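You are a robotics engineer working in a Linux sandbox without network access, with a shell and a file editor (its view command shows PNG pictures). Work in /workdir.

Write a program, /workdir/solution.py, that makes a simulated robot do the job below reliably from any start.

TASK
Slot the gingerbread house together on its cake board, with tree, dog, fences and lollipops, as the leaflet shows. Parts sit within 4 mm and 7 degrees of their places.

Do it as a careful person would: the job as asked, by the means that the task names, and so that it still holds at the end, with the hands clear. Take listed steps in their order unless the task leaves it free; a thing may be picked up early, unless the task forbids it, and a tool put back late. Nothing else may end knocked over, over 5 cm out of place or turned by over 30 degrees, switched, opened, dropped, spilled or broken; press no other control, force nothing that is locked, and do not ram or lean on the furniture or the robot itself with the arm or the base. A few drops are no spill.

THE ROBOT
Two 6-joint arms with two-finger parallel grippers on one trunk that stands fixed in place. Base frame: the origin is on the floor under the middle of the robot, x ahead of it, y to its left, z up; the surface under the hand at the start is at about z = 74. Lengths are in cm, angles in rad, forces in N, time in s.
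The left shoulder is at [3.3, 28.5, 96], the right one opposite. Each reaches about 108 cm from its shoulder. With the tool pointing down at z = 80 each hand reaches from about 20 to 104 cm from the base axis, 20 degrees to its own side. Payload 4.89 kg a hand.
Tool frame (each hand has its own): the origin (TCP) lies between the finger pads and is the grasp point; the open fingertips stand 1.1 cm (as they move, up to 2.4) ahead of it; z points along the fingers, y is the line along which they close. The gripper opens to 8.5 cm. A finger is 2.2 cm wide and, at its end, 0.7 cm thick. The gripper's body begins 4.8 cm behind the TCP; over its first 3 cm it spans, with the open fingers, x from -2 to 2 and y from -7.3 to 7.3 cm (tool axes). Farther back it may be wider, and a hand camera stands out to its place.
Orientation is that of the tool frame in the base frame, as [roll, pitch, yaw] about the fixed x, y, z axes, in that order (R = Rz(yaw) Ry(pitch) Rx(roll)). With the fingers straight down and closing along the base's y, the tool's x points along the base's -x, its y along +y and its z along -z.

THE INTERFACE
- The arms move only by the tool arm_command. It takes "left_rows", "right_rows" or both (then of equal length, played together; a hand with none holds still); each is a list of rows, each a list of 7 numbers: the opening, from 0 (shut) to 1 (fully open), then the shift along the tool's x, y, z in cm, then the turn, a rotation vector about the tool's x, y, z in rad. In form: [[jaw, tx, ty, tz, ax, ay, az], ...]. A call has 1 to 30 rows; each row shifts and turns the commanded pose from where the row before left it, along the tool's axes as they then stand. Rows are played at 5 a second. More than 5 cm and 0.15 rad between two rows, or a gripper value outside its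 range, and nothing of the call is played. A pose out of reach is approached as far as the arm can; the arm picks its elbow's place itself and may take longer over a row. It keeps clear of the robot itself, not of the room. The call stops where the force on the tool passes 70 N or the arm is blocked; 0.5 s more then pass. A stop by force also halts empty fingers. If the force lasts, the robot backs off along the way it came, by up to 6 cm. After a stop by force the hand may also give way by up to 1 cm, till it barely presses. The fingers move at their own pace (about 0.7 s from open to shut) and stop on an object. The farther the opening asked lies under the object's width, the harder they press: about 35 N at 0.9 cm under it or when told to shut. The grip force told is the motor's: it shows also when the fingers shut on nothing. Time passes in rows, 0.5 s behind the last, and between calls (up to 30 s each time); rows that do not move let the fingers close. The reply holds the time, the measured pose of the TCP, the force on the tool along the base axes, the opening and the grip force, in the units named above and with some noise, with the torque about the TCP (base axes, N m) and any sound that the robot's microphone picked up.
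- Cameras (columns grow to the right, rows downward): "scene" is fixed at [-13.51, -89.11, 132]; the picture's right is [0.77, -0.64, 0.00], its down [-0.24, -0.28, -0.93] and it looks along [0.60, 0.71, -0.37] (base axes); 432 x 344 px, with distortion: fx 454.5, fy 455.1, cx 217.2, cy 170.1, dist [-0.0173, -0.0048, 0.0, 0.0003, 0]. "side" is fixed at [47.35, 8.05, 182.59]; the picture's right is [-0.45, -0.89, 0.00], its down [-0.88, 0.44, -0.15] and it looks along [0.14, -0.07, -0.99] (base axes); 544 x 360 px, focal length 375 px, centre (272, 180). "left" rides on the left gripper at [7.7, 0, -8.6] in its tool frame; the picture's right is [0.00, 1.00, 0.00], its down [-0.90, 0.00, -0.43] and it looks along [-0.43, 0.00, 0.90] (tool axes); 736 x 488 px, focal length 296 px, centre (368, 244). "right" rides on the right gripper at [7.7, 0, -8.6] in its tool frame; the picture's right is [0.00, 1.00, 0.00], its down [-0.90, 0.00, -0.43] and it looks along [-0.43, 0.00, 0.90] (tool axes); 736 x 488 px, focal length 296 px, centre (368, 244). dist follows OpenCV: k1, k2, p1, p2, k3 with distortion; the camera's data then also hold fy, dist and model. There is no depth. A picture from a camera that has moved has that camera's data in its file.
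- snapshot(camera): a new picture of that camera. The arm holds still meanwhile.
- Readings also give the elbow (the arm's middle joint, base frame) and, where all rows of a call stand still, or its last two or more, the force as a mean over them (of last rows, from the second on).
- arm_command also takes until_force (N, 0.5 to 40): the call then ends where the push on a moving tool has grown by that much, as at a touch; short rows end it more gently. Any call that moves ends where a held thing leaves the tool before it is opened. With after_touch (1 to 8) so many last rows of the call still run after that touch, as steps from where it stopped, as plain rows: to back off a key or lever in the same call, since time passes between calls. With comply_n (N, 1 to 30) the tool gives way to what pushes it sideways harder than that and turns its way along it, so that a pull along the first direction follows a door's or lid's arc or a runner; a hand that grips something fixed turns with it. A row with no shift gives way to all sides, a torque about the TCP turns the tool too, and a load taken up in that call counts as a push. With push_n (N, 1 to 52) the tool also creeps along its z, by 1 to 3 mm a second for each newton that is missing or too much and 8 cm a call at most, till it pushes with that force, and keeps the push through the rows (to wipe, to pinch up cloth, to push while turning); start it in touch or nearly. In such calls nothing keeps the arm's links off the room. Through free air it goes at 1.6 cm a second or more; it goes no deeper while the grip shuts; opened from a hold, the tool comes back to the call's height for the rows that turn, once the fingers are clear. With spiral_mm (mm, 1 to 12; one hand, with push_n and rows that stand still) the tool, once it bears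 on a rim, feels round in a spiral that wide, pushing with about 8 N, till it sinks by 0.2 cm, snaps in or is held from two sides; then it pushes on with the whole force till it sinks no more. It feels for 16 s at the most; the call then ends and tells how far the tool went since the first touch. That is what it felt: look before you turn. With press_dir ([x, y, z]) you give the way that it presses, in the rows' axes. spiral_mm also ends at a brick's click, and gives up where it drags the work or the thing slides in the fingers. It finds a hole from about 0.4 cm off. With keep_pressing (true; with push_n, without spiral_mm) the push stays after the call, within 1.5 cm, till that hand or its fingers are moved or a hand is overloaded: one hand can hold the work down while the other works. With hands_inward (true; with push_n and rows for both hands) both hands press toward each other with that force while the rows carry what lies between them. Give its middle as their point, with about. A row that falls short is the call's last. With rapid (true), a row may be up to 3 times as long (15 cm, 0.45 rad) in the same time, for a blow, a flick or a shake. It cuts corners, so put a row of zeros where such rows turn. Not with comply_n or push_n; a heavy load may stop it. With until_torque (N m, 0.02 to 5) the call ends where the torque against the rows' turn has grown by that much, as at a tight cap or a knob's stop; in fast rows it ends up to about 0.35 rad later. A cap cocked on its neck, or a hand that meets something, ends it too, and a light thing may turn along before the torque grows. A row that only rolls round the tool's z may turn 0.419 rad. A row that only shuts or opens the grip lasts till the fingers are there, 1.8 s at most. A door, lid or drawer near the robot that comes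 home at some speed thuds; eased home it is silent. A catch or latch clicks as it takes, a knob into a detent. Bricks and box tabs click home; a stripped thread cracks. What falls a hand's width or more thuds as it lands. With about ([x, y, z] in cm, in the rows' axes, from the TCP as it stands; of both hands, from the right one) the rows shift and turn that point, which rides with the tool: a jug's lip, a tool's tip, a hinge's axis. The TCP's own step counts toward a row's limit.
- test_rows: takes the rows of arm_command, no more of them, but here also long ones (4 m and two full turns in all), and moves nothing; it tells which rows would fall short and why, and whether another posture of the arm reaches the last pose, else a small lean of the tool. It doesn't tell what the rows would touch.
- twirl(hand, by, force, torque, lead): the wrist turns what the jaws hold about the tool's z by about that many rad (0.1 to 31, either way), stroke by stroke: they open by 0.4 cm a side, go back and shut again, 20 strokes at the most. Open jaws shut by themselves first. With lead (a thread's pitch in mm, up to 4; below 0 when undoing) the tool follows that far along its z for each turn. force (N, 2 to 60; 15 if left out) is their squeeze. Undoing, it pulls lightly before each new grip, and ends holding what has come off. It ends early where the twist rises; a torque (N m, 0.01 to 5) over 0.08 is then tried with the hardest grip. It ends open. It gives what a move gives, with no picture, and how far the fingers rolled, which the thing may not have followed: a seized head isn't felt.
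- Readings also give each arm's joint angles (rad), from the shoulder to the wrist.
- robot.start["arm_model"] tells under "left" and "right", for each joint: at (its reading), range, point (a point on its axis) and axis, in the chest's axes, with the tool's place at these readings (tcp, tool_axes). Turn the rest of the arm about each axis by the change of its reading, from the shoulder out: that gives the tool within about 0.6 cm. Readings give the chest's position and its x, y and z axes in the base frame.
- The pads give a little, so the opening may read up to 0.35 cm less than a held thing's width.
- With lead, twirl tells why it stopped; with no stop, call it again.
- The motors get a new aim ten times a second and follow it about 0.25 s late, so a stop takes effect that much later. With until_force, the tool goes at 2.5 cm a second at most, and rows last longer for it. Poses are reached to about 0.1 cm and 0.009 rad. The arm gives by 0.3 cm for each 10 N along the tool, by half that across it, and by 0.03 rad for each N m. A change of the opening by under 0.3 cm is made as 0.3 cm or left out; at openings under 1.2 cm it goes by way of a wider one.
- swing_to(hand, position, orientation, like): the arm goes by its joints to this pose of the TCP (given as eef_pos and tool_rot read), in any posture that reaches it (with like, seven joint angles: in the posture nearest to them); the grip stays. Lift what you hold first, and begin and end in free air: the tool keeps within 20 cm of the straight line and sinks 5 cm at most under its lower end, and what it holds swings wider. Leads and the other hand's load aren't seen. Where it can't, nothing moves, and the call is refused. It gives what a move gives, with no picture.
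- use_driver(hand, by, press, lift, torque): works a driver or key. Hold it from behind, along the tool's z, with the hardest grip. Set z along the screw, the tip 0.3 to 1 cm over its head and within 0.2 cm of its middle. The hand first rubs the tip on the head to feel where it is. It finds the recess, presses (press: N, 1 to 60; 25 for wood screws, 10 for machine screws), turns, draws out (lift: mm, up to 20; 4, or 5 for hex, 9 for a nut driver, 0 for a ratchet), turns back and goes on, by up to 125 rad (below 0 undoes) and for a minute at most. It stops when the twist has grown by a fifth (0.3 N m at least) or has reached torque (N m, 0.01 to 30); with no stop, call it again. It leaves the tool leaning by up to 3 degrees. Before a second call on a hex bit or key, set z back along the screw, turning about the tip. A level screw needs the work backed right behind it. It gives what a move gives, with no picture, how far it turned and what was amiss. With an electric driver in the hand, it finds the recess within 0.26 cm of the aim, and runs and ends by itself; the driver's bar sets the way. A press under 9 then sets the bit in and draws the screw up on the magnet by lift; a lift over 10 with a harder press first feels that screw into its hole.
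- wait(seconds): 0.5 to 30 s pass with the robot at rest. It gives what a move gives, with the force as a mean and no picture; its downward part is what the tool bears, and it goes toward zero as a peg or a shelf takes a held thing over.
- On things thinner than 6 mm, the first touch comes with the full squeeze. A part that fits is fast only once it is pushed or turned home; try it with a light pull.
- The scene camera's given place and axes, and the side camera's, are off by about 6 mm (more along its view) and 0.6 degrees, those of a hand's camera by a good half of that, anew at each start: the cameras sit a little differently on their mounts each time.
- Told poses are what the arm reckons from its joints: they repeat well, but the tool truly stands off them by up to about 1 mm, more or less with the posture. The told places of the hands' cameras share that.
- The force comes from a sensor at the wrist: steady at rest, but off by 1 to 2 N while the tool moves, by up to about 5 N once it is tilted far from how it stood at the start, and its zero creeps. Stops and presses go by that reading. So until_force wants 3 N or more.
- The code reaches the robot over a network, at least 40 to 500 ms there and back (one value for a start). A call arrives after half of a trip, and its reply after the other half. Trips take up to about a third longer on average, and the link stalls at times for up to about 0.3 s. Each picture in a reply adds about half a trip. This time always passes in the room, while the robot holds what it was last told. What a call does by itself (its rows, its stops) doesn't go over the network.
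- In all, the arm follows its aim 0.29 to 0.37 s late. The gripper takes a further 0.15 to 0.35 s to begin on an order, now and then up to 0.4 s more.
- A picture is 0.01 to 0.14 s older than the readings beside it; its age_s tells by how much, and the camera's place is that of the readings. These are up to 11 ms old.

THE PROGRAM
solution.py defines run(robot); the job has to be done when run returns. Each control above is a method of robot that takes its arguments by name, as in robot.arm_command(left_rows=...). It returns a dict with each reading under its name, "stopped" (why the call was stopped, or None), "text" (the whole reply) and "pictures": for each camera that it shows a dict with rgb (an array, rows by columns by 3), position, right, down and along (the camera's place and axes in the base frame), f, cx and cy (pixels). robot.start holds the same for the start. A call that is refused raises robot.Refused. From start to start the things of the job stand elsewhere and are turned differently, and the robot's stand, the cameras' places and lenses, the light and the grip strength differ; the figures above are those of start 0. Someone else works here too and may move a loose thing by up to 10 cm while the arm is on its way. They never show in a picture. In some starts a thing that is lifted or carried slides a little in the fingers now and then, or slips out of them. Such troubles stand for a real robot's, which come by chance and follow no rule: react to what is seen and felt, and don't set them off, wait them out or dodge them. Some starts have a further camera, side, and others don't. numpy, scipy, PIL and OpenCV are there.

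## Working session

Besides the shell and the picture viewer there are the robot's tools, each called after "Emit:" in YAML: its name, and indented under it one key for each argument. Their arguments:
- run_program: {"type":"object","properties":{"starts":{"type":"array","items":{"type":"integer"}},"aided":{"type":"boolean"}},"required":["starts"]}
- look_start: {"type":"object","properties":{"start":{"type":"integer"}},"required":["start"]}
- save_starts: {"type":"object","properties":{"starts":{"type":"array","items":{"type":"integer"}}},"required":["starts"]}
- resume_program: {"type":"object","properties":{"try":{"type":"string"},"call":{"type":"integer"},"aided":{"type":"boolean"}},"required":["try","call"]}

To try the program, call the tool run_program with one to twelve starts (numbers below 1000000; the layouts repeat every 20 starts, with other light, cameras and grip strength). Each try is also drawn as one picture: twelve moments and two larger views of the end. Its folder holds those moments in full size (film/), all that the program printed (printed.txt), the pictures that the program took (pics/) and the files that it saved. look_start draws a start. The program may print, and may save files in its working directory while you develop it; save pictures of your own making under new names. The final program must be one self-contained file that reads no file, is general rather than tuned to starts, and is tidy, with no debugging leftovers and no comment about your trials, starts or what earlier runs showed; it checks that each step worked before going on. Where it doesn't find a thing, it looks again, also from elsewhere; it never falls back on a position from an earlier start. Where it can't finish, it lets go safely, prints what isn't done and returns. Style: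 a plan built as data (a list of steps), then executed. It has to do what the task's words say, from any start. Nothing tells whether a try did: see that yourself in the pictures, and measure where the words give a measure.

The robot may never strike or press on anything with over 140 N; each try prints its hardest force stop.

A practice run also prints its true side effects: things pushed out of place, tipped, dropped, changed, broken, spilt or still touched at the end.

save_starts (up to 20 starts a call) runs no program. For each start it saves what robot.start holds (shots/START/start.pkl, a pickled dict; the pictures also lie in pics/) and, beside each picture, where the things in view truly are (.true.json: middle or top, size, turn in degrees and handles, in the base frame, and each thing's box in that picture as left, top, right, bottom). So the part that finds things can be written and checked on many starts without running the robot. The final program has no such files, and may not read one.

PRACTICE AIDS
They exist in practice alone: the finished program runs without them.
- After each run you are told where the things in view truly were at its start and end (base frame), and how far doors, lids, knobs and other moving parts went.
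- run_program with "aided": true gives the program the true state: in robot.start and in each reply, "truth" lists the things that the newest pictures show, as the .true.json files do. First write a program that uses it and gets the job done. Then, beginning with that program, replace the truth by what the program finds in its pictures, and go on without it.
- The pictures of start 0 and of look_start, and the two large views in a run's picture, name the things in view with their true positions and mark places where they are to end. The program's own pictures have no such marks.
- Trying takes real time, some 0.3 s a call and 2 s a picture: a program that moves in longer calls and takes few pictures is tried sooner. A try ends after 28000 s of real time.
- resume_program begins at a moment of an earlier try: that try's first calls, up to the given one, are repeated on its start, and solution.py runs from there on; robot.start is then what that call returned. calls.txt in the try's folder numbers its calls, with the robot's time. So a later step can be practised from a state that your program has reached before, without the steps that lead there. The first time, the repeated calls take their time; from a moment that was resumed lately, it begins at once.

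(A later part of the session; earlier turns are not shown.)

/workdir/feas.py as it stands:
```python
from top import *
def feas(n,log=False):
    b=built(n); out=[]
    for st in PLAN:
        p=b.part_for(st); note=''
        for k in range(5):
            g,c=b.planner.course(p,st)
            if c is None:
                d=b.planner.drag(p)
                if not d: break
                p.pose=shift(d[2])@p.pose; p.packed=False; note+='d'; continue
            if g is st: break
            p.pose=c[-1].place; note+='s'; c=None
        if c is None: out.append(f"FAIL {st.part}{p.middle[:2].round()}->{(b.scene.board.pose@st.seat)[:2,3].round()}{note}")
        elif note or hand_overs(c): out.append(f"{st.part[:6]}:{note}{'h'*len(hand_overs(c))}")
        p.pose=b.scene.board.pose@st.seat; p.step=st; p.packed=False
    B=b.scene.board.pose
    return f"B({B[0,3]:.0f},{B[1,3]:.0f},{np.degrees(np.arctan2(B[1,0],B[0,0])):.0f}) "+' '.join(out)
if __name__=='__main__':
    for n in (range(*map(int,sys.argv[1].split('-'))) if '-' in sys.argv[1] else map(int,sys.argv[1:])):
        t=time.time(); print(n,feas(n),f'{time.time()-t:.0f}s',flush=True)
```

Emit:
run_program:
  starts: [81,82,83,84,85,87,88,89,90,99]

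```text
start 81: the program ran to its end; ended at 2250 s after 813 calls; force stops 0; side effects: none; picture: runs/043_start81/film.png
truly, at the start (base frame, cm): cake board middle [63.6, 2.0, 75.3], turned -84.0 degrees; window gable middle [75.5, 30.3, 81.1], turned -99.0 degrees; door gable middle [70.6, 31.0, 81.1], turned -99.0 degrees; gingerbread wall middle [60.7, 32.5, 78.0], turned -99.0 degrees; gingerbread wall middle [65.6, 31.7, 78.0], turned -99.0 degrees; roof panel middle [47.3, 36.5, 75.3], turned 54.0 degrees; roof panel middle [43.2, -25.8, 75.3], turned -179.0 degrees; peppermint stick middle [63.6, -29.2, 76.6], turned 8.0 degrees; forked tree half middle [75.0, -23.8, 78.7], turned -82.0 degrees; pointed tree half middle [76.0, -31.5, 79.2], turned -82.0 degrees; gingerbread dog middle [71.5, -28.0, 77.8], turned -82.0 degrees; gingerbread fence middle [67.0, -24.8, 76.7], turned -82.0 degrees; gingerbread fence middle [68.1, -32.6, 76.7], turned -82.0 degrees; red lollipop middle [53.3, -37.0, 74.5], turned 25.0 degrees; yellow lollipop middle [79.8, -8.8, 74.5], turned -172.0 degrees; biscuit rack middle [71.5, -28.2, 75.0], turned -82.0 degrees
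truly, at the end (base frame, cm): cake board middle [63.7, 2.0, 75.3], turned -84.0 degrees; window gable middle [71.0, -3.4, 81.8], turned 96.0 degrees; door gable middle [63.1, -4.2, 81.8], turned 96.0 degrees; gingerbread wall middle [66.5, 1.7, 80.1], turned -174.0 degrees; gingerbread wall middle [67.6, -9.4, 80.1], turned -174.0 degrees; roof panel middle [66.6, 0.6, 86.9], turned 96.0 degrees; roof panel middle [67.6, -8.1, 86.9], turned 96.0 degrees; peppermint stick middle [67.0, -3.8, 89.3], turned 96.0 degrees; forked tree half middle [67.8, 13.0, 79.4], turned 96.0 degrees; pointed tree half middle [67.8, 12.9, 81.3], turned 5.0 degrees; gingerbread dog middle [60.7, 9.4, 78.6], turned -85.0 degrees; gingerbread fence middle [55.0, 6.1, 77.5], turned 95.0 degrees; gingerbread fence middle [54.3, 12.9, 77.5], turned 96.0 degrees; red lollipop middle [56.1, -0.4, 78.9], turned 96.0 degrees; yellow lollipop middle [56.9, -8.9, 78.9], turned 95.0 degrees
The gingerbread house is finished.

start 82: the program ran to its end; ended at 2356 s after 933 calls; force stops 0; side effects: none; picture: runs/043_start82/film.png
truly, at the start (base frame, cm): cake board middle [68.8, 13.6, 75.3], turned 177.0 degrees; window gable middle [82.6, 40.6, 81.1], turned -82.0 degrees; door gable middle [77.6, 39.9, 81.1], turned -82.0 degrees; gingerbread wall middle [67.8, 38.4, 78.0], turned -82.0 degrees; gingerbread wall middle [72.7, 39.1, 78.0], turned -82.0 degrees; roof panel middle [53.2, 43.5, 75.3], turned -36.0 degrees; roof panel middle [50.4, -25.4, 75.3], turned 36.0 degrees; peppermint stick middle [69.3, -6.3, 74.7], turned 21.0 degrees; forked tree half middle [74.5, -16.6, 78.7], turned -90.0 degrees; pointed tree half middle [74.5, -24.4, 79.2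], turned -90.0 degrees; gingerbread dog middle [70.5, -20.3, 77.8], turned -90.0 degrees; gingerbread fence middle [66.5, -16.6, 76.7], turned -90.0 degrees; gingerbread fence middle [66.5, -24.4, 76.7], turned -90.0 degrees; red lollipop middle [63.4, -37.0, 74.5], turned 28.0 degrees; yellow lollipop middle [79.2, -33.8, 74.5], turned 73.0 degrees; biscuit rack middle [75.2, 39.5, 75.0], turned -82.0 degrees
truly, at the end (base frame, cm): cake board middle [68.8, 13.6, 75.3], turned 177.0 degrees; window gable middle [62.4, 7.2, 81.8], turned 177.0 degrees; door gable middle [62.8, 15.1, 81.8], turned 177.0 degrees; gingerbread wall middle [68.2, 10.8, 80.1], turned 87.0 degrees; gingerbread wall middle [57.0, 11.5, 80.1], turned 87.0 degrees; roof panel middle [67.0, 10.9, 86.9], turned 177.0 degrees; roof panel middle [58.2, 11.3, 86.9], turned -3.0 degrees; peppermint stick middle [62.6, 11.2, 89.3], turned -3.0 degrees; forked tree half middle [79.0, 7.8, 79.4], turned 177.0 degrees; pointed tree half middle [79.1, 7.8, 81.3], turned -94.0 degrees; gingerbread dog middle [76.6, 15.3, 78.6], turned 176.0 degrees; gingerbread fence middle [74.3, 21.4, 77.5], turned -3.0 degrees; gingerbread fence middle [81.0, 21.1, 77.5], turned -4.0 degrees; red lollipop middle [67.6, 21.5, 78.9], turned -4.0 degrees; yellow lollipop middle [58.9, 21.8, 78.9], turned -3.0 degrees
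red lollipop: no grip had room to take the red lollipop to its seat
red lollipop: the red lollipop has missed its hole
The gingerbread house is finished.

start 83: the program ran to its end; ended at 2294 s after 852 calls; force stops 0; side effects: none; picture: runs/043_start83/film.png
truly, at the start (base frame, cm): cake board middle [61.8, 4.3, 75.3], turned -93.0 degrees; window gable middle [78.2, 34.6, 81.1], turned -94.0 degrees; door gable middle [73.2, 34.9, 81.1], turned -94.0 degrees; gingerbread wall middle [63.2, 35.6, 78.0], turned -94.0 degrees; gingerbread wall middle [68.2, 35.2, 78.0], turned -94.0 degrees; roof panel middle [50.8, 34.5, 75.3], turned 34.0 degrees; roof panel middle [51.6, -34.1, 75.3], turned -20.0 degrees; peppermint stick middle [69.5, -37.6, 74.7], turned 103.0 degrees; forked tree half middle [75.9, -21.3, 78.7], turned -92.0 degrees; pointed tree half middle [75.6, -29.1, 79.2], turned -92.0 degrees; gingerbread dog middle [71.8, -24.8, 77.8], turned -92.0 degrees; gingerbread fence middle [67.9, -21.0, 76.7], turned -92.0 degrees; gingerbread fence middle [67.6, -28.8, 76.7], turned -92.0 degrees; red lollipop middle [82.9, 3.1, 74.5], turned -58.0 degrees; yellow lollipop middle [85.8, -9.3, 74.5], turned 1.0 degrees; biscuit rack middle [71.7, -25.0, 75.0], turned -92.0 degrees
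truly, at the end (base frame, cm): cake board middle [61.8, 4.2, 75.3], turned -93.0 degrees; window gable middle [68.3, -2.2, 81.8], turned 87.0 degrees; door gable middle [60.3, -1.8, 81.8], turned 87.0 degrees; gingerbread wall middle [64.5, 3.6, 80.1], turned 177.0 degrees; gingerbread wall middle [64.0, -7.6, 80.1], turned 177.0 degrees; roof panel middle [64.5, 2.4, 86.9], turned 87.0 degrees; roof panel middle [64.1, -6.3, 86.9], turned -93.0 degrees; peppermint stick middle [64.3, -2.0, 89.3], turned -93.0 degrees; forked tree half middle [67.5, 14.5, 79.4], turned -93.0 degrees; pointed tree half middle [67.5, 14.4, 81.3], turned 177.0 degrees; gingerbread dog middle [60.0, 12.0, 78.6], turned -94.0 degrees; gingerbread fence middle [53.8, 9.6, 77.5], turned -93.0 degrees; gingerbread fence middle [54.2, 16.4, 77.5], turned -93.0 degrees; red lollipop middle [53.9, 3.0, 78.9], turned 87.0 degrees; yellow lollipop middle [53.5, -5.8, 78.9], turned 88.0 degrees
The gingerbread house is finished.

start 84: the program ran to its end; ended at 2336 s after 962 calls; force stops 0; side effects: none; picture: runs/043_start84/film.png
truly, at the start (base frame, cm): cake board middle [63.4, 1.9, 75.3], turned 169.0 degrees; window gable middle [82.8, 29.8, 81.1], turned -114.0 degrees; door gable middle [78.2, 31.8, 81.1], turned -114.0 degrees; gingerbread wall middle [69.1, 35.9, 78.0], turned -114.0 degrees; gingerbread wall middle [73.7, 33.8, 78.0], turned -114.0 degrees; roof panel middle [53.2, 27.7, 75.3], turned -24.0 degrees; roof panel middle [54.0, -20.9, 75.3], turned 173.0 degrees; peppermint stick middle [57.5, -36.2, 74.7], turned 175.0 degrees; forked tree half middle [82.0, -23.1, 78.7], turned -82.0 degrees; pointed tree half middle [83.0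, -30.9, 79.2], turned -82.0 degrees; gingerbread dog middle [78.5, -27.3, 77.8], turned -82.0 degrees; gingerbread fence middle [74.0, -24.2, 76.7], turned -82.0 degrees; gingerbread fence middle [75.1, -31.9, 76.7], turned -82.0 degrees; red lollipop middle [64.6, -19.3, 74.5], turned 138.0 degrees; yellow lollipop middle [86.2, -8.2, 74.5], turned 40.0 degrees; biscuit rack middle [76.0, 32.8, 75.0], turned -114.0 degrees
truly, at the end (base frame, cm): cake board middle [63.4, 1.9, 75.3], turned 169.0 degrees; window gable middle [56.3, -3.7, 81.8], turned 169.0 degrees; door gable middle [57.8, 4.1, 81.8], turned -11.0 degrees; gingerbread wall middle [62.5, -0.8, 80.1], turned 79.0 degrees; gingerbread wall middle [51.6, 1.2, 80.1], turned 79.0 degrees; roof panel middle [61.3, -0.7, 86.9], turned -11.0 degrees; roof panel middle [52.7, 0.9, 86.9], turned 169.0 degrees; peppermint stick middle [57.0, 0.2, 89.3], turned -11.0 degrees; forked tree half middle [72.7, -5.1, 79.4], turned -10.0 degrees; pointed tree half middle [72.7, -5.1, 81.3], turned 80.0 degrees; gingerbread dog middle [71.3, 2.7, 78.6], turned 169.0 degrees; gingerbread fence middle [69.8, 9.0, 77.5], turned -10.0 degrees; gingerbread fence middle [76.5, 7.8, 77.5], turned -10.0 degrees; red lollipop middle [63.1, 9.8, 78.9], turned 169.0 degrees; yellow lollipop middle [54.6, 11.5, 78.9], turned -10.0 degrees
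door gable: the door gable hasn't gone home
red lollipop: no grip had room to take the red lollipop to its seat
The gingerbread house is finished.

start 85: the program ran to its end; ended at 2404 s after 872 calls; force stops 0; side effects: none; picture: runs/043_start85/film.png
truly, at the start (base frame, cm): cake board middle [63.6, 2.4, 75.3], turned 176.0 degrees; window gable middle [77.7, 27.3, 81.1], turned -91.0 degrees; door gable middle [72.7, 27.4, 81.1], turned -91.0 degrees; gingerbread wall middle [62.7, 27.5, 78.0], turned -91.0 degrees; gingerbread wall middle [67.7, 27.4, 78.0], turned -91.0 degrees; roof panel middle [47.8, 26.7, 75.3], turned -58.0 degrees; roof panel middle [44.6, -32.8, 75.3], turned -156.0 degrees; peppermint stick middle [79.6, -21.8, 74.7], turned -5.0 degrees; forked tree half middle [69.5, -21.6, 78.7], turned -90.0 degrees; pointed tree half middle [69.5, -29.4, 79.2], turned -90.0 degrees; gingerbread dog middle [65.5, -25.3, 77.8], turned -90.0 degrees; gingerbread fence middle [61.5, -21.6, 76.7], turned -90.0 degrees; gingerbread fence middle [61.5, -29.4, 76.7], turned -90.0 degrees; red lollipop middle [44.6, -16.0, 74.5], turned 9.0 degrees; yellow lollipop middle [54.2, -29.5, 74.5], turned -14.0 degrees; biscuit rack middle [65.5, -25.5, 75.0], turned -90.0 degrees
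truly, at the end (base frame, cm): cake board middle [63.6, 2.5, 75.3], turned 175.0 degrees; window gable middle [57.1, -3.8, 81.8], turned -5.0 degrees; door gable middle [57.8, 4.1, 81.8], turned -5.0 degrees; gingerbread wall middle [63.0, -0.3, 80.1], turned -95.0 degrees; gingerbread wall middle [51.9, 0.6, 80.1], turned -95.0 degrees; roof panel middle [61.8, -0.2, 86.9], turned -5.0 degrees; roof panel middle [53.1, 0.6, 86.9], turned 175.0 degrees; peppermint stick middle [57.4, 0.1, 89.3], turned -5.0 degrees; forked tree half middle [73.6, -3.5, 79.4], turned 176.0 degrees; pointed tree half middle [73.5, -3.6, 81.3], turned 86.0 degrees; gingerbread dog middle [71.5, 4.1, 78.6], turned 176.0 degrees; gingerbread fence middle [69.2, 10.3, 77.5], turned -4.0 degrees; gingerbread fence middle [76.0, 9.7, 77.5], turned 175.0 degrees; red lollipop middle [62.6, 10.2, 78.9], turned -5.0 degrees; yellow lollipop middle [53.8, 11.1, 78.9], turned -4.0 degrees
The gingerbread house is finished.

start 87: the program ran to its end; ended at 2329 s after 883 calls; force stops 0; side effects: none; picture: runs/043_start87/film.png
truly, at the start (base frame, cm): cake board middle [75.5, 6.7, 75.3], turned -89.0 degrees; window gable middle [89.6, 41.4, 81.1], turned -74.0 degrees; door gable middle [84.8, 40.0, 81.1], turned -74.0 degrees; gingerbread wall middle [75.1, 37.3, 78.0], turned -74.0 degrees; gingerbread wall middle [79.9, 38.7, 78.0], turned -74.0 degrees; roof panel middle [58.7, 39.7, 75.3], turned -126.0 degrees; roof panel middle [56.5, -17.5, 75.3], turned -105.0 degrees; peppermint stick middle [62.6, -30.1, 74.7], turned -3.0 degrees; forked tree half middle [79.5, -16.6, 78.7], turned -90.0 degrees; pointed tree half middle [79.5, -24.4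, 79.2], turned -90.0 degrees; gingerbread dog middle [75.5, -20.3, 77.8], turned -90.0 degrees; gingerbread fence middle [71.5, -16.6, 76.7], turned -90.0 degrees; gingerbread fence middle [71.5, -24.4, 76.7], turned -90.0 degrees; red lollipop middle [92.4, -29.6, 74.5], turned -132.0 degrees; yellow lollipop middle [94.0, -17.6, 74.5], turned 111.0 degrees; biscuit rack middle [75.5, -20.5, 75.0], turned -90.0 degrees
truly, at the end (base frame, cm): cake board middle [75.5, 6.6, 75.3], turned -89.0 degrees; window gable middle [82.4, 0.7, 81.8], turned -89.0 degrees; door gable middle [74.5, 0.5, 81.8], turned -89.0 degrees; gingerbread wall middle [78.3, 6.2, 80.1], turned 1.0 degrees; gingerbread wall middle [78.5, -5.0, 80.1], turned 1.0 degrees; roof panel middle [78.3, 5.0, 86.9], turned -89.0 degrees; roof panel middle [78.5, -3.8, 86.9], turned -89.0 degrees; peppermint stick middle [78.4, 0.6, 89.3], turned -89.0 degrees; forked tree half middle [80.6, 17.2, 79.4], turned 91.0 degrees; pointed tree half middle [80.6, 17.1, 81.3], turned -179.0 degrees; gingerbread dog middle [73.2, 14.3, 78.6], turned -89.0 degrees; gingerbread fence middle [67.3, 11.5, 77.5], turned -89.0 degrees; gingerbread fence middle [67.1, 18.3, 77.5], turned -89.0 degrees; red lollipop middle [67.7, 4.9, 78.9], turned 91.0 degrees; yellow lollipop middle [67.9, -3.9, 78.9], turned 91.0 degrees
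The gingerbread house is finished.

start 88: the program ran to its end; ended at 2377 s after 844 calls; force stops 0; side effects: none; picture: runs/043_start88/film.png
truly, at the start (base frame, cm): cake board middle [65.5, 0.8, 75.3], turned 18.0 degrees; window gable middle [74.0, 28.1, 81.1], turned -115.0 degrees; door gable middle [69.4, 30.2, 81.1], turned -115.0 degrees; gingerbread wall middle [60.4, 34.4, 78.0], turned -115.0 degrees; gingerbread wall middle [64.9, 32.3, 78.0], turned -115.0 degrees; roof panel middle [46.8, 30.0, 75.3], turned -14.0 degrees; roof panel middle [43.3, -22.8, 75.3], turned 1.0 degrees; peppermint stick middle [73.5, -34.7, 76.3], turned 90.0 degrees; forked tree half middle [66.1, -29.6, 78.7], turned -89.0 degrees; pointed tree half middle [66.2, -37.4, 79.2], turned -89.0 degrees; gingerbread dog middle [62.2, -33.4, 77.8], turned -89.0 degrees; gingerbread fence middle [58.1, -29.7, 76.7], turned -89.0 degrees; gingerbread fence middle [58.3, -37.5, 76.7], turned -89.0 degrees; red lollipop middle [45.7, -34.3, 74.5], turned -67.0 degrees; yellow lollipop middle [78.0, -23.5, 74.5], turned -33.0 degrees; biscuit rack middle [62.2, -33.6, 75.0], turned -89.0 degrees
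truly, at the end (base frame, cm): cake board middle [65.4, 0.8, 75.3], turned 18.0 degrees; window gable middle [69.0, 9.1, 81.8], turned -162.0 degrees; door gable middle [71.5, 1.5, 81.8], turned -162.0 degrees; gingerbread wall middle [64.9, 3.6, 80.1], turned 108.0 degrees; gingerbread wall middle [75.5, 7.1, 80.1], turned 108.0 degrees; roof panel middle [74.4, 6.7, 86.9], turned -162.0 degrees; roof panel middle [66.1, 4.0, 86.9], turned 18.0 degrees; peppermint stick middle [70.2, 5.4, 89.3], turned -162.0 degrees; forked tree half middle [53.8, 2.6, 79.4], turned 18.0 degrees; pointed tree half middle [53.8, 2.6, 81.3], turned 108.0 degrees; gingerbread dog middle [58.8, -3.6, 78.6], turned 18.0 degrees; gingerbread fence middle [63.2, -8.5, 77.5], turned -162.0 degrees; gingerbread fence middle [56.7, -10.6, 77.5], turned 18.0 degrees; red lollipop middle [69.3, -6.3, 78.9], turned -163.0 degrees; yellow lollipop middle [77.7, -3.4, 78.9], turned -162.0 degrees
roof panel: no grip had room to take the roof panel to its seat
red lollipop: the red lollipop can't be made out in the fingers
The gingerbread house is finished.

start 89: the program ran to its end; ended at 11901 s after 4227 calls; force stops 0; side effects: gingerhouse tree foot on the floor; picture: runs/043_start89/film.png
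truly, at the start (base frame, cm): cake board middle [59.3, -0.2, 75.3], turned -89.0 degrees; window gable middle [75.3, 26.5, 81.1], turned -90.0 degrees; door gable middle [70.3, 26.6, 81.1], turned -90.0 degrees; gingerbread wall middle [60.3, 26.6, 78.0], turned -90.0 degrees; gingerbread wall middle [65.3, 26.6, 78.0], turned -90.0 degrees; roof panel middle [46.2, 39.3, 75.3], turned -164.0 degrees; roof panel middle [46.8, -37.0, 75.3], turned -10.0 degrees; peppermint stick middle [39.7, -4.8, 74.7], turned 171.0 degrees; forked tree half middle [72.5, -26.3, 78.7], turned -101.0 degrees; pointed tree half middle [71.1, -34.0, 79.2], turned -101.0 degrees; gingerbread dog middle [67.9, -29.2, 77.8], turned -101.0 degrees; gingerbread fence middle [64.7, -24.8, 76.7], turned -101.0 degrees; gingerbread fence middle [63.2, -32.5, 76.7], turned -101.0 degrees; red lollipop middle [49.4, -25.2, 74.5], turned -67.0 degrees; yellow lollipop middle [76.3, -14.7, 74.5], turned -99.0 degrees; biscuit rack middle [67.8, 26.6, 75.0], turned -90.0 degrees
truly, at the end (base frame, cm): cake board middle [59.3, -0.2, 75.3], turned -89.0 degrees; window gable middle [66.2, -6.1, 81.8], turned -89.0 degrees; door gable middle [58.2, -6.2, 81.8], turned -88.0 degrees; gingerbread wall middle [62.3, -11.7, 80.1], turned -179.0 degrees; gingerbread wall middle [62.1, -0.5, 80.1], turned 1.0 degrees; roof panel middle [59.3, 6.7, 77.9], turned -77.0 degrees; roof panel middle [62.3, -10.5, 86.9], turned 91.0 degrees; peppermint stick middle [39.7, -4.8, 74.7], turned 171.0 degrees; forked tree half middle [30.6, -73.8, 0.3], turned 6.0 degrees; pointed tree half middle [71.1, -34.0, 79.2], turned -101.0 degrees; gingerbread dog middle [67.9, -29.2, 77.9], turned -101.0 degrees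; gingerbread fence middle [50.8, 11.3, 77.5], turned -88.0 degrees; gingerbread fence middle [50.9, 4.6, 77.5], turned -88.0 degrees; red lollipop middle [51.5, -2.0, 78.9], turned 91.0 degrees; yellow lollipop middle [51.7, -10.8, 78.9], turned 91.0 degrees
 had room to take the dog to its seat
dog: no grip had room to take the dog to its seat
dog: no grip had room to take the dog to its seat
dog: no grip had room to take the dog to its seat
roof panel: no grip had room to take the roof panel to its seat
roof panel: no grip had room to take the roof panel to its seat
roof panel: no grip had room to take the roof panel to its seat
roof panel: no grip had room to take the roof panel to its seat
roof panel: no grip had room to take the roof panel to its seat
roof panel: no grip had room to take the roof panel to its seat
roof panel: no grip had room to take the roof panel to its seat
roof panel: no grip had room to take the roof panel to its seat
roof panel: no grip had room to take the roof panel to its seat
roof panel: no grip had room to take the roof panel to its seat
roof panel: no grip had room to take the roof panel to its seat
roof panel: no grip had room to take the roof panel to its seat
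roof panel: no grip had room to take the roof panel to its seat
roof panel: no grip had room to take the roof panel to its seat
forked tree half: the forked tree half hasn't gone home
forked tree half: the forked tree half hasn't gone home
forked tree half: the forked tree half isn't in its seat
forked tree half: the forked tree half doesn't go in
forked tree half: the forked tree half isn't in its seat
forked tree half: the forked tree half didn't come up
the forked tree half has left the fingers
forked tree half: the forked tree half wasn't found
forked tree half: the forked tree half wasn't found
forked tree half: the forked tree half wasn't found
forked tree half: the forked tree half wasn't found
forked tree half: the forked tree half wasn't found
dog: no grip had room to take the dog to its seat
dog: no grip had room to take the dog to its seat
dog: no grip had room to take the dog to its seat
dog: no grip had room to take the dog to its seat
dog: no grip had room to take the dog to its seat
dog: no grip had room to take the dog to its seat
dog: no grip had room to take the dog to its seat
dog: no grip had room to take the dog to its seat
dog: no grip had room to take the dog to its seat
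dog: no grip had room to take the dog to its seat
dog: no grip had room to take the dog to its seat
dog: no grip had room to take the dog to its seat
dog: no grip had room to take the dog to its seat
dog: no grip had room to take the dog to its seat
Not done: roof panel, peppermint stick, forked tree half, pointed tree half, dog

start 90: the program ran to its end; ended at 2667 s after 1036 calls; force stops 0; side effects: none; picture: runs/043_start90/film.png
truly, at the start (base frame, cm): cake board middle [69.3, 3.3, 75.3], turned 91.0 degrees; window gable middle [91.7, 33.4, 81.1], turned -106.0 degrees; door gable middle [86.9, 34.8, 81.1], turned -106.0 degrees; gingerbread wall middle [77.3, 37.6, 78.0], turned -106.0 degrees; gingerbread wall middle [82.1, 36.2, 78.0], turned -106.0 degrees; roof panel middle [63.4, 37.5, 75.3], turned -162.0 degrees; roof panel middle [61.9, -25.1, 75.3], turned -10.0 degrees; peppermint stick middle [97.8, -32.3, 74.7], turned 111.0 degrees; forked tree half middle [83.3, -20.4, 78.7], turned -83.0 degrees; pointed tree half middle [84.3, -28.2, 79.2], turned -83.0 degrees; gingerbread dog middle [79.8, -24.6, 77.8], turned -83.0 degrees; gingerbread fence middle [75.4, -21.4, 76.7], turned -83.0 degrees; gingerbread fence middle [76.4, -29.2, 76.7], turned -83.0 degrees; red lollipop middle [100.3, -17.0, 74.5], turned -164.0 degrees; yellow lollipop middle [87.1, -8.6, 74.5], turned -34.0 degrees; biscuit rack middle [79.8, -24.8, 75.0], turned -83.0 degrees
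truly, at the end (base frame, cm): cake board middle [69.3, 3.2, 75.3], turned 91.0 degrees; window gable middle [62.4, 9.0, 81.8], turned 91.0 degrees; door gable middle [70.4, 9.2, 81.8], turned 91.0 degrees; gingerbread wall middle [66.5, 3.5, 80.1], turned -179.0 degrees; gingerbread wall middle [66.2, 14.7, 80.1], turned -179.0 degrees; roof panel middle [66.2, 13.5, 86.9], turned -89.0 degrees; roof panel middle [66.5, 4.7, 86.9], turned -89.0 degrees; peppermint stick middle [66.3, 9.1, 89.3], turned 91.0 degrees; forked tree half middle [64.4, -7.4, 79.4], turned 91.0 degrees; pointed tree half middle [64.4, -7.4, 81.3], turned 1.0 degrees; gingerbread dog middle [71.7, -4.4, 78.6], turned 92.0 degrees; gingerbread fence middle [77.7, -1.6, 77.5], turned 92.0 degrees; gingerbread fence middle [77.8, -8.4, 77.5], turned 91.0 degrees; red lollipop middle [77.1, 5.0, 78.9], turned 91.0 degrees; yellow lollipop middle [76.9, 13.8, 78.9], turned -88.0 degrees
red lollipop: the red lollipop has missed its hole
The gingerbread house is finished.

start 99: the program ran to its end; ended at 2233 s after 855 calls; force stops 0; side effects: none; picture: runs/043_start99/film.png
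truly, at the start (base frame, cm): cake board middle [70.2, 8.0, 75.3], turned -161.0 degrees; window gable middle [84.6, 33.9, 81.1], turned -122.0 degrees; door gable middle [80.3, 36.5, 81.1], turned -122.0 degrees; gingerbread wall middle [71.8, 41.7, 78.0], turned -122.0 degrees; gingerbread wall middle [76.0, 39.1, 78.0], turned -122.0 degrees; roof panel middle [57.1, 39.4, 75.3], turned -17.0 degrees; roof panel middle [58.3, -30.4, 75.3], turned -3.0 degrees; peppermint stick middle [88.8, -28.1, 74.7], turned 138.0 degrees; forked tree half middle [79.5, -16.6, 78.7], turned -90.0 degrees; pointed tree half middle [79.5, -24.4, 79.2], turned -90.0 degrees; gingerbread dog middle [75.5, -20.3, 77.8], turned -90.0 degrees; gingerbread fence middle [71.5, -16.6, 76.7], turned -90.0 degrees; gingerbread fence middle [71.5, -24.4, 76.7], turned -90.0 degrees; red lollipop middle [89.6, -18.2, 74.5], turned 96.0 degrees; yellow lollipop middle [77.0, -35.0, 74.5], turned -18.0 degrees; biscuit rack middle [75.5, -20.5, 75.0], turned -90.0 degrees
truly, at the end (base frame, cm): cake board middle [70.2, 8.0, 75.3], turned -161.0 degrees; window gable middle [66.7, -0.4, 81.8], turned -161.0 degrees; door gable middle [64.1, 7.2, 81.8], turned -161.0 degrees; gingerbread wall middle [70.6, 5.2, 80.1], turned 109.0 degrees; gingerbread wall middle [60.1, 1.6, 80.1], turned 109.0 degrees; roof panel middle [69.6, 4.8, 86.9], turned 19.0 degrees; roof panel middle [61.2, 2.0, 86.9], turned -161.0 degrees; peppermint stick middle [65.4, 3.5, 89.3], turned -161.0 degrees; forked tree half middle [81.8, 6.4, 79.4], turned -161.0 degrees; pointed tree half middle [81.8, 6.5, 81.3], turned 109.0 degrees; gingerbread dog middle [76.8, 12.5, 78.6], turned -161.0 degrees;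 gingerbread fence middle [78.7, 19.5, 77.5], turned 18.0 degrees; gingerbread fence middle [72.3, 17.3, 77.5], turned -161.0 degrees; red lollipop middle [66.2, 14.8, 78.9], turned 19.0 degrees; yellow lollipop middle [58.1, 12.0, 78.9], turned 19.0 degrees
The gingerbread house is finished.
```

```bash
cd /workdir; uniq -c runs/043_start89/printed.txt; ls runs/043_start89; ls runs/043_start89/pics | wc -l; head -5 runs/043_start89/calls.txt; cat f400.txt | wc -l; grep -c FAIL f400.txt; grep FAIL f400.txt
```

```text
      1 roof panel: the left hand didn't get there: stopped in row 11 (left hand): the held thing left the tool; the commanded pose is now the measured one
      1 the roof panel has left the fingers
      1 roof panel: the right hand didn't get there: stopped in row 8 (right hand): the held thing left the tool; the commanded pose is now the measured one
      1 the roof panel has left the fingers
      1 roof panel: the right hand didn't get there: stopped in row 30 (right hand): the held thing left the tool; the commanded pose is now the measured one
      1 the roof panel has left the fingers
     11 roof panel: no grip had room to take the roof panel to its seat
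      1 forked tree half: the forked tree half isn't where it was
      1 forked tree half: the forked tree half has slid in the fingers
     14 dog: no grip had room to take the dog to its seat
      1 roof panel: the left hand didn't get hold of the roof panel
      1 roof panel: the right hand didn't get hold of the roof panel
      2 roof panel: the left hand didn't get hold of the roof panel
      1 roof panel: the right hand didn't get hold of the roof panel
      1 roof panel: the left hand didn't get hold of the roof panel
      1 roof panel: the right hand didn't get hold of the roof panel
      1 roof panel: the left hand didn't get hold of the roof panel
      1 roof panel: the right hand didn't get hold of the roof panel
      2 roof panel: the left hand didn't get hold of the roof panel
      1 roof panel: the right hand didn't get hold of the roof panel
      1 roof panel: the left hand didn't get hold of the roof panel
      1 roof panel: the right hand didn't get hold of the roof panel
      1 forked tree half: the forked tree half doesn't stay still in the fingers
      1 forked tree half: the forked tree half hasn't gone home
      1 forked tree half: the forked tree half isn't in its seat
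      1 forked tree half: the forked tree half hasn't gone home
      1 forked tree half: the forked tree half isn't in its seat
      1 forked tree half: the forked tree half doesn't go in
     14 dog: no grip had room to take the dog to its seat
     14 roof panel: no grip had room to take the roof panel to its seat
      2 forked tree half: the forked tree half hasn't gone home
      1 forked tree half: the forked tree half isn't in its seat
      1 forked tree half: the forked tree half doesn't go in
      1 forked tree half: the forked tree half isn't in its seat
      1 forked tree half: the forked tree half didn't come up
      1 the forked tree half has left the fingers
      5 forked tree half: the forked tree half wasn't found
     14 dog: no grip had room to take the dog to its seat
      1 Not done: roof panel, peppermint stick, forked tree half, pointed tree half, dog
calls.txt
film
film.png
pics
printed.txt
solution.py
1916
1 2.6 s arm_command
2 5.2 s arm_command
3 7.9 s arm_command
4 10.7 s arm_command
5 11.7 s arm_command
100
2
438 B(76,9,-163) FAIL forked tree half[ 83. -18.]->[88.  8.] pointe:h 63s
476 B(78,8,176) FAIL red lollipop[102.   3.]->[77. 16.] 45s
```

View /workdir/runs/043_start89/film.png

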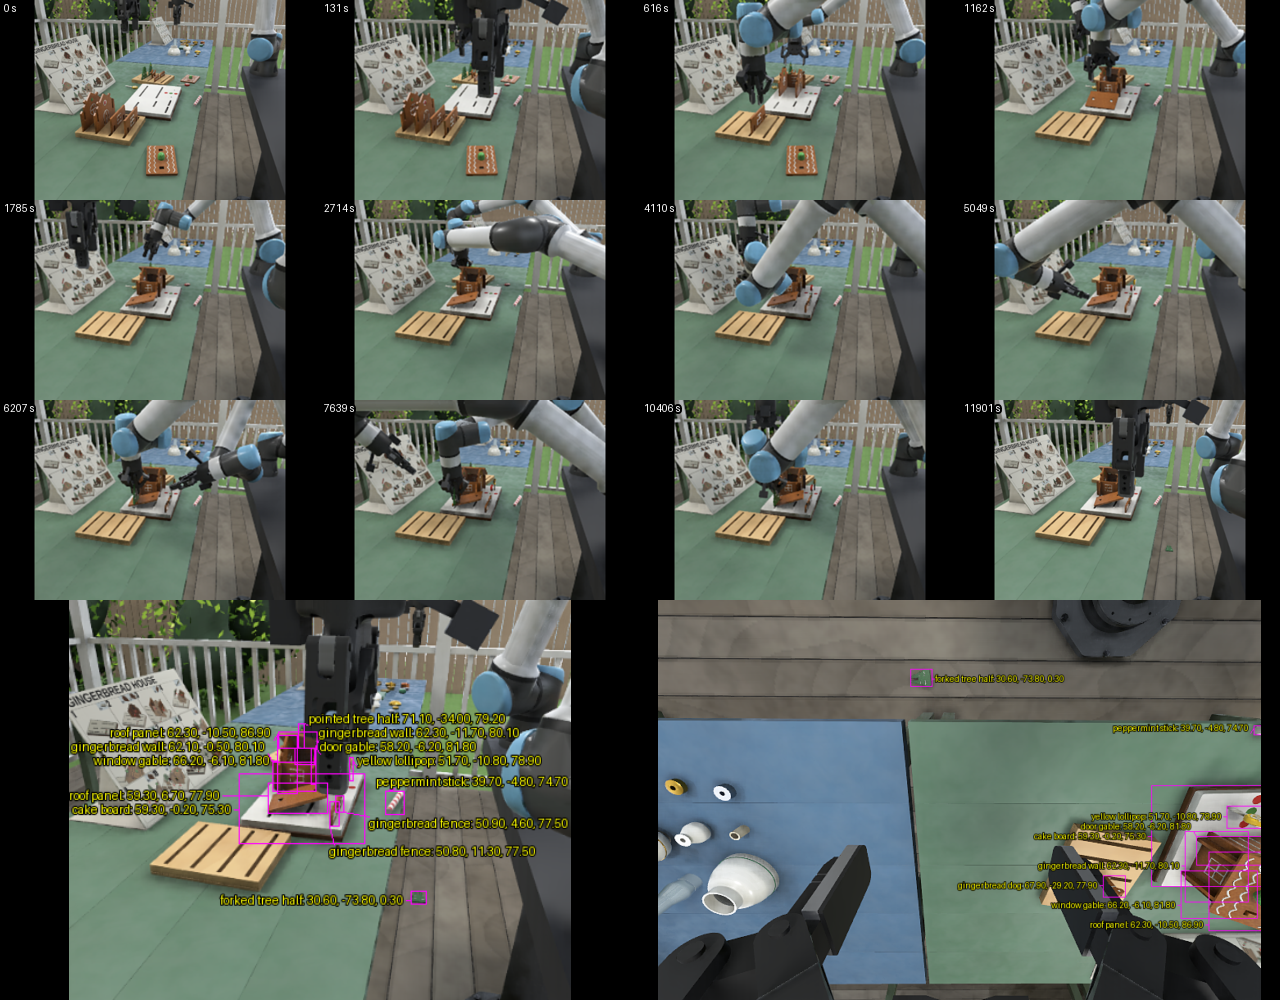

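```bash
cd /workdir; pgrep -af feas.py; sed -n '215,470p' runs/043_start89/calls.txt | awk '{printf "%s:%s:%s ", $1,$2,substr($4,1,4)}'; echo; ls runs/043_start89/pics | sed -n '1,6p'; cat runs/043_start89/pics/$(ls runs/043_start89/pics | grep json | sed -n 100p)
```

```text
215:572.6:arm_ 216:574.6:arm_ 217:576.5:arm_ 218:584.3:arm_ 219:586.6:arm_ 220:586.8:snap 221:595.4:arm_ 222:597.4:arm_ 223:597.5:snap 224:604.7:arm_ 225:604.9:snap 226:609.9:arm_ 227:610.1:snap 228:615.6:arm_ 229:617.3:arm_ 230:617.5:snap 231:621.0:arm_ 232:623.2:arm_ 233:625.4:arm_ 234:627.5:arm_ 235:629.0:arm_ 236:635.2:arm_ 237:637.4:arm_ 238:644.5:arm_ 239:644.8:snap 240:650.5:arm_ 241:650.7:snap 242:651.0:snap 243:652.3:arm_ 244:654.3:arm_ 245:655.3:arm_ 246:657.3:arm_ 247:658.2:arm_ 248:660.2:arm_ 249:661.2:arm_ 250:663.2:arm_ 251:665.1:arm_ 252:667.1:arm_ 253:669.1:arm_ 254:671.1:arm_ 255:673.0:arm_ 256:675.0:arm_ 257:677.0:arm_ 258:679.0:arm_ 259:680.9:arm_ 260:682.9:arm_ 261:684.9:arm_ 262:686.9:arm_ 263:688.8:arm_ 264:690.8:arm_ 265:692.8:arm_ 266:694.8:arm_ 267:696.7:arm_ 268:698.7:arm_ 269:700.7:arm_ 270:702.7:arm_ 271:704.6:arm_ 272:706.6:arm_ 273:708.6:arm_ 274:710.6:arm_ 275:712.5:arm_ 276:714.5:arm_ 277:716.5:arm_ 278:718.3:arm_ 279:720.3:arm_ 280:722.2:arm_ 281:728.1:arm_ 282:728.3:snap 283:728.6:snap 284:730.9:arm_ 285:732.9:arm_ 286:734.7:arm_ 287:742.7:arm_ 288:744.3:arm_ 289:744.5:snap 290:752.6:arm_ 291:752.8:snap 292:760.2:arm_ 293:760.4:snap 294:767.7:arm_ 295:774.3:arm_ 296:774.5:snap 297:781.7:arm_ 298:785.0:arm_ 299:791.1:arm_ 300:791.3:snap 301:794.8:arm_ 302:797.0:arm_ 303:799.4:arm_ 304:801.5:arm_ 305:807.2:arm_ 306:809.2:arm_ 307:816.6:arm_ 308:820.2:arm_ 309:820.3:snap 310:827.9:arm_ 311:830.3:arm_ 312:830.4:snap 313:830.7:snap 314:832.1:arm_ 315:834.1:arm_ 316:836.0:arm_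 317:838.0:arm_ 318:840.0:arm_ 319:842.0:arm_ 320:843.9:arm_ 321:845.9:arm_ 322:848.0:arm_ 323:853.5:arm_ 324:853.7:snap 325:854.0:snap 326:856.8:arm_ 327:858.7:arm_ 328:864.1:arm_ 329:864.3:snap 330:871.6:arm_ 331:877.6:arm_ 332:877.8:snap 333:884.0:arm_ 334:884.2:snap 335:891.1:arm_ 336:891.3:snap 337:898.5:arm_ 338:902.2:arm_ 339:908.1:arm_ 340:908.3:snap 341:911.8:arm_ 342:914.1:arm_ 343:916.5:arm_ 344:918.7:arm_ 345:921.6:arm_ 346:923.2:arm_ 347:928.4:arm_ 348:934.9:arm_ 349:935.0:snap 350:942.2:arm_ 351:944.4:arm_ 352:944.6:snap 353:951.8:arm_ 354:952.8:arm_ 355:953.0:snap 356:958.5:arm_ 357:958.7:snap 358:967.3:arm_ 359:970.1:arm_ 360:970.3:snap 361:974.6:arm_ 362:974.8:snap 363:980.7:arm_ 364:986.0:arm_ 365:986.1:snap 366:989.6:arm_ 367:992.0:arm_ 368:994.2:arm_ 369:996.4:arm_ 370:998.8:arm_ 371:1000.4:arm_ 372:1007.3:arm_ 373:1010.0:arm_ 374:1015.7:arm_ 375:1015.9:snap 376:1024.0:arm_ 377:1025.3:arm_ 378:1025.5:snap 379:1032.0:arm_ 380:1032.1:snap 381:1037.6:arm_ 382:1037.8:snap 383:1047.0:arm_ 384:1048.9:arm_ 385:1049.1:snap 386:1053.5:arm_ 387:1053.6:snap 388:1059.8:arm_ 389:1065.2:arm_ 390:1065.4:snap 391:1068.9:arm_ 392:1071.3:arm_ 393:1073.5:arm_ 394:1075.7:arm_ 395:1080.7:arm_ 396:1082.9:arm_ 397:1090.2:arm_ 398:1090.4:snap 399:1094.0:arm_ 400:1094.1:snap 401:1094.4:snap 402:1096.5:arm_ 403:1103.5:arm_ 404:1105.1:arm_ 405:1111.7:arm_ 406:1118.5:arm_ 407:1119.7:arm_ 408:1127.1:arm_ 409:1127.3:snap 410:1135.8:arm_ 411:1138.4:arm_ 412:1138.5:snap 413:1143.5:arm_ 414:1143.7:snap 415:1151.1:arm_ 416:1155.5:arm_ 417:1155.7:snap 418:1161.8:arm_ 419:1162.0:snap 420:1167.4:arm_ 421:1167.6:snap 422:1175.4:arm_ 423:1175.6:snap 424:1181.0:arm_ 425:1181.2:snap 426:1189.2:arm_ 427:1189.4:snap 428:1194.8:arm_ 429:1194.9:snap 430:1202.9:arm_ 431:1203.0:snap 432:1208.4:arm_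 433:1208.6:snap 434:1216.7:arm_ 435:1216.9:snap 436:1222.3:arm_ 437:1222.5:snap 438:1230.6:arm_ 439:1230.8:snap 440:1236.4:arm_ 441:1236.6:snap 442:1244.4:arm_ 443:1244.6:snap 444:1249.7:arm_ 445:1249.9:snap 446:1257.9:arm_ 447:1258.1:snap 448:1263.7:arm_ 449:1263.9:snap 450:1272.3:arm_ 451:1272.4:snap 452:1278.2:arm_ 453:1278.4:snap 454:1286.4:arm_ 455:1286.6:snap 456:1292.0:arm_ 457:1292.1:snap 458:1300.2:arm_ 459:1300.4:snap 460:1306.2:arm_ 461:1306.3:snap 462:1316.2:arm_ 463:1318.3:arm_ 464:1318.5:snap 465:1326.1:arm_ 466:1328.0:arm_ 467:1328.2:snap 468:1336.2:arm_ 469:1339.4:arm_ 470:1346.5:arm_ 
000_left.json
000_left.png
000_right.json
000_right.png
000_scene.json
000_scene.png
{"position": [74.05, 21.04, 93.81], "right": [-0.5781, 0.816, -0.0019], "down": [0.5126, 0.3613, -0.7789], "along": [-0.6349, -0.4513, -0.6271], "f": 295.7, "cx": 368.0, "cy": 244.0, "age_s": 0.13}
```

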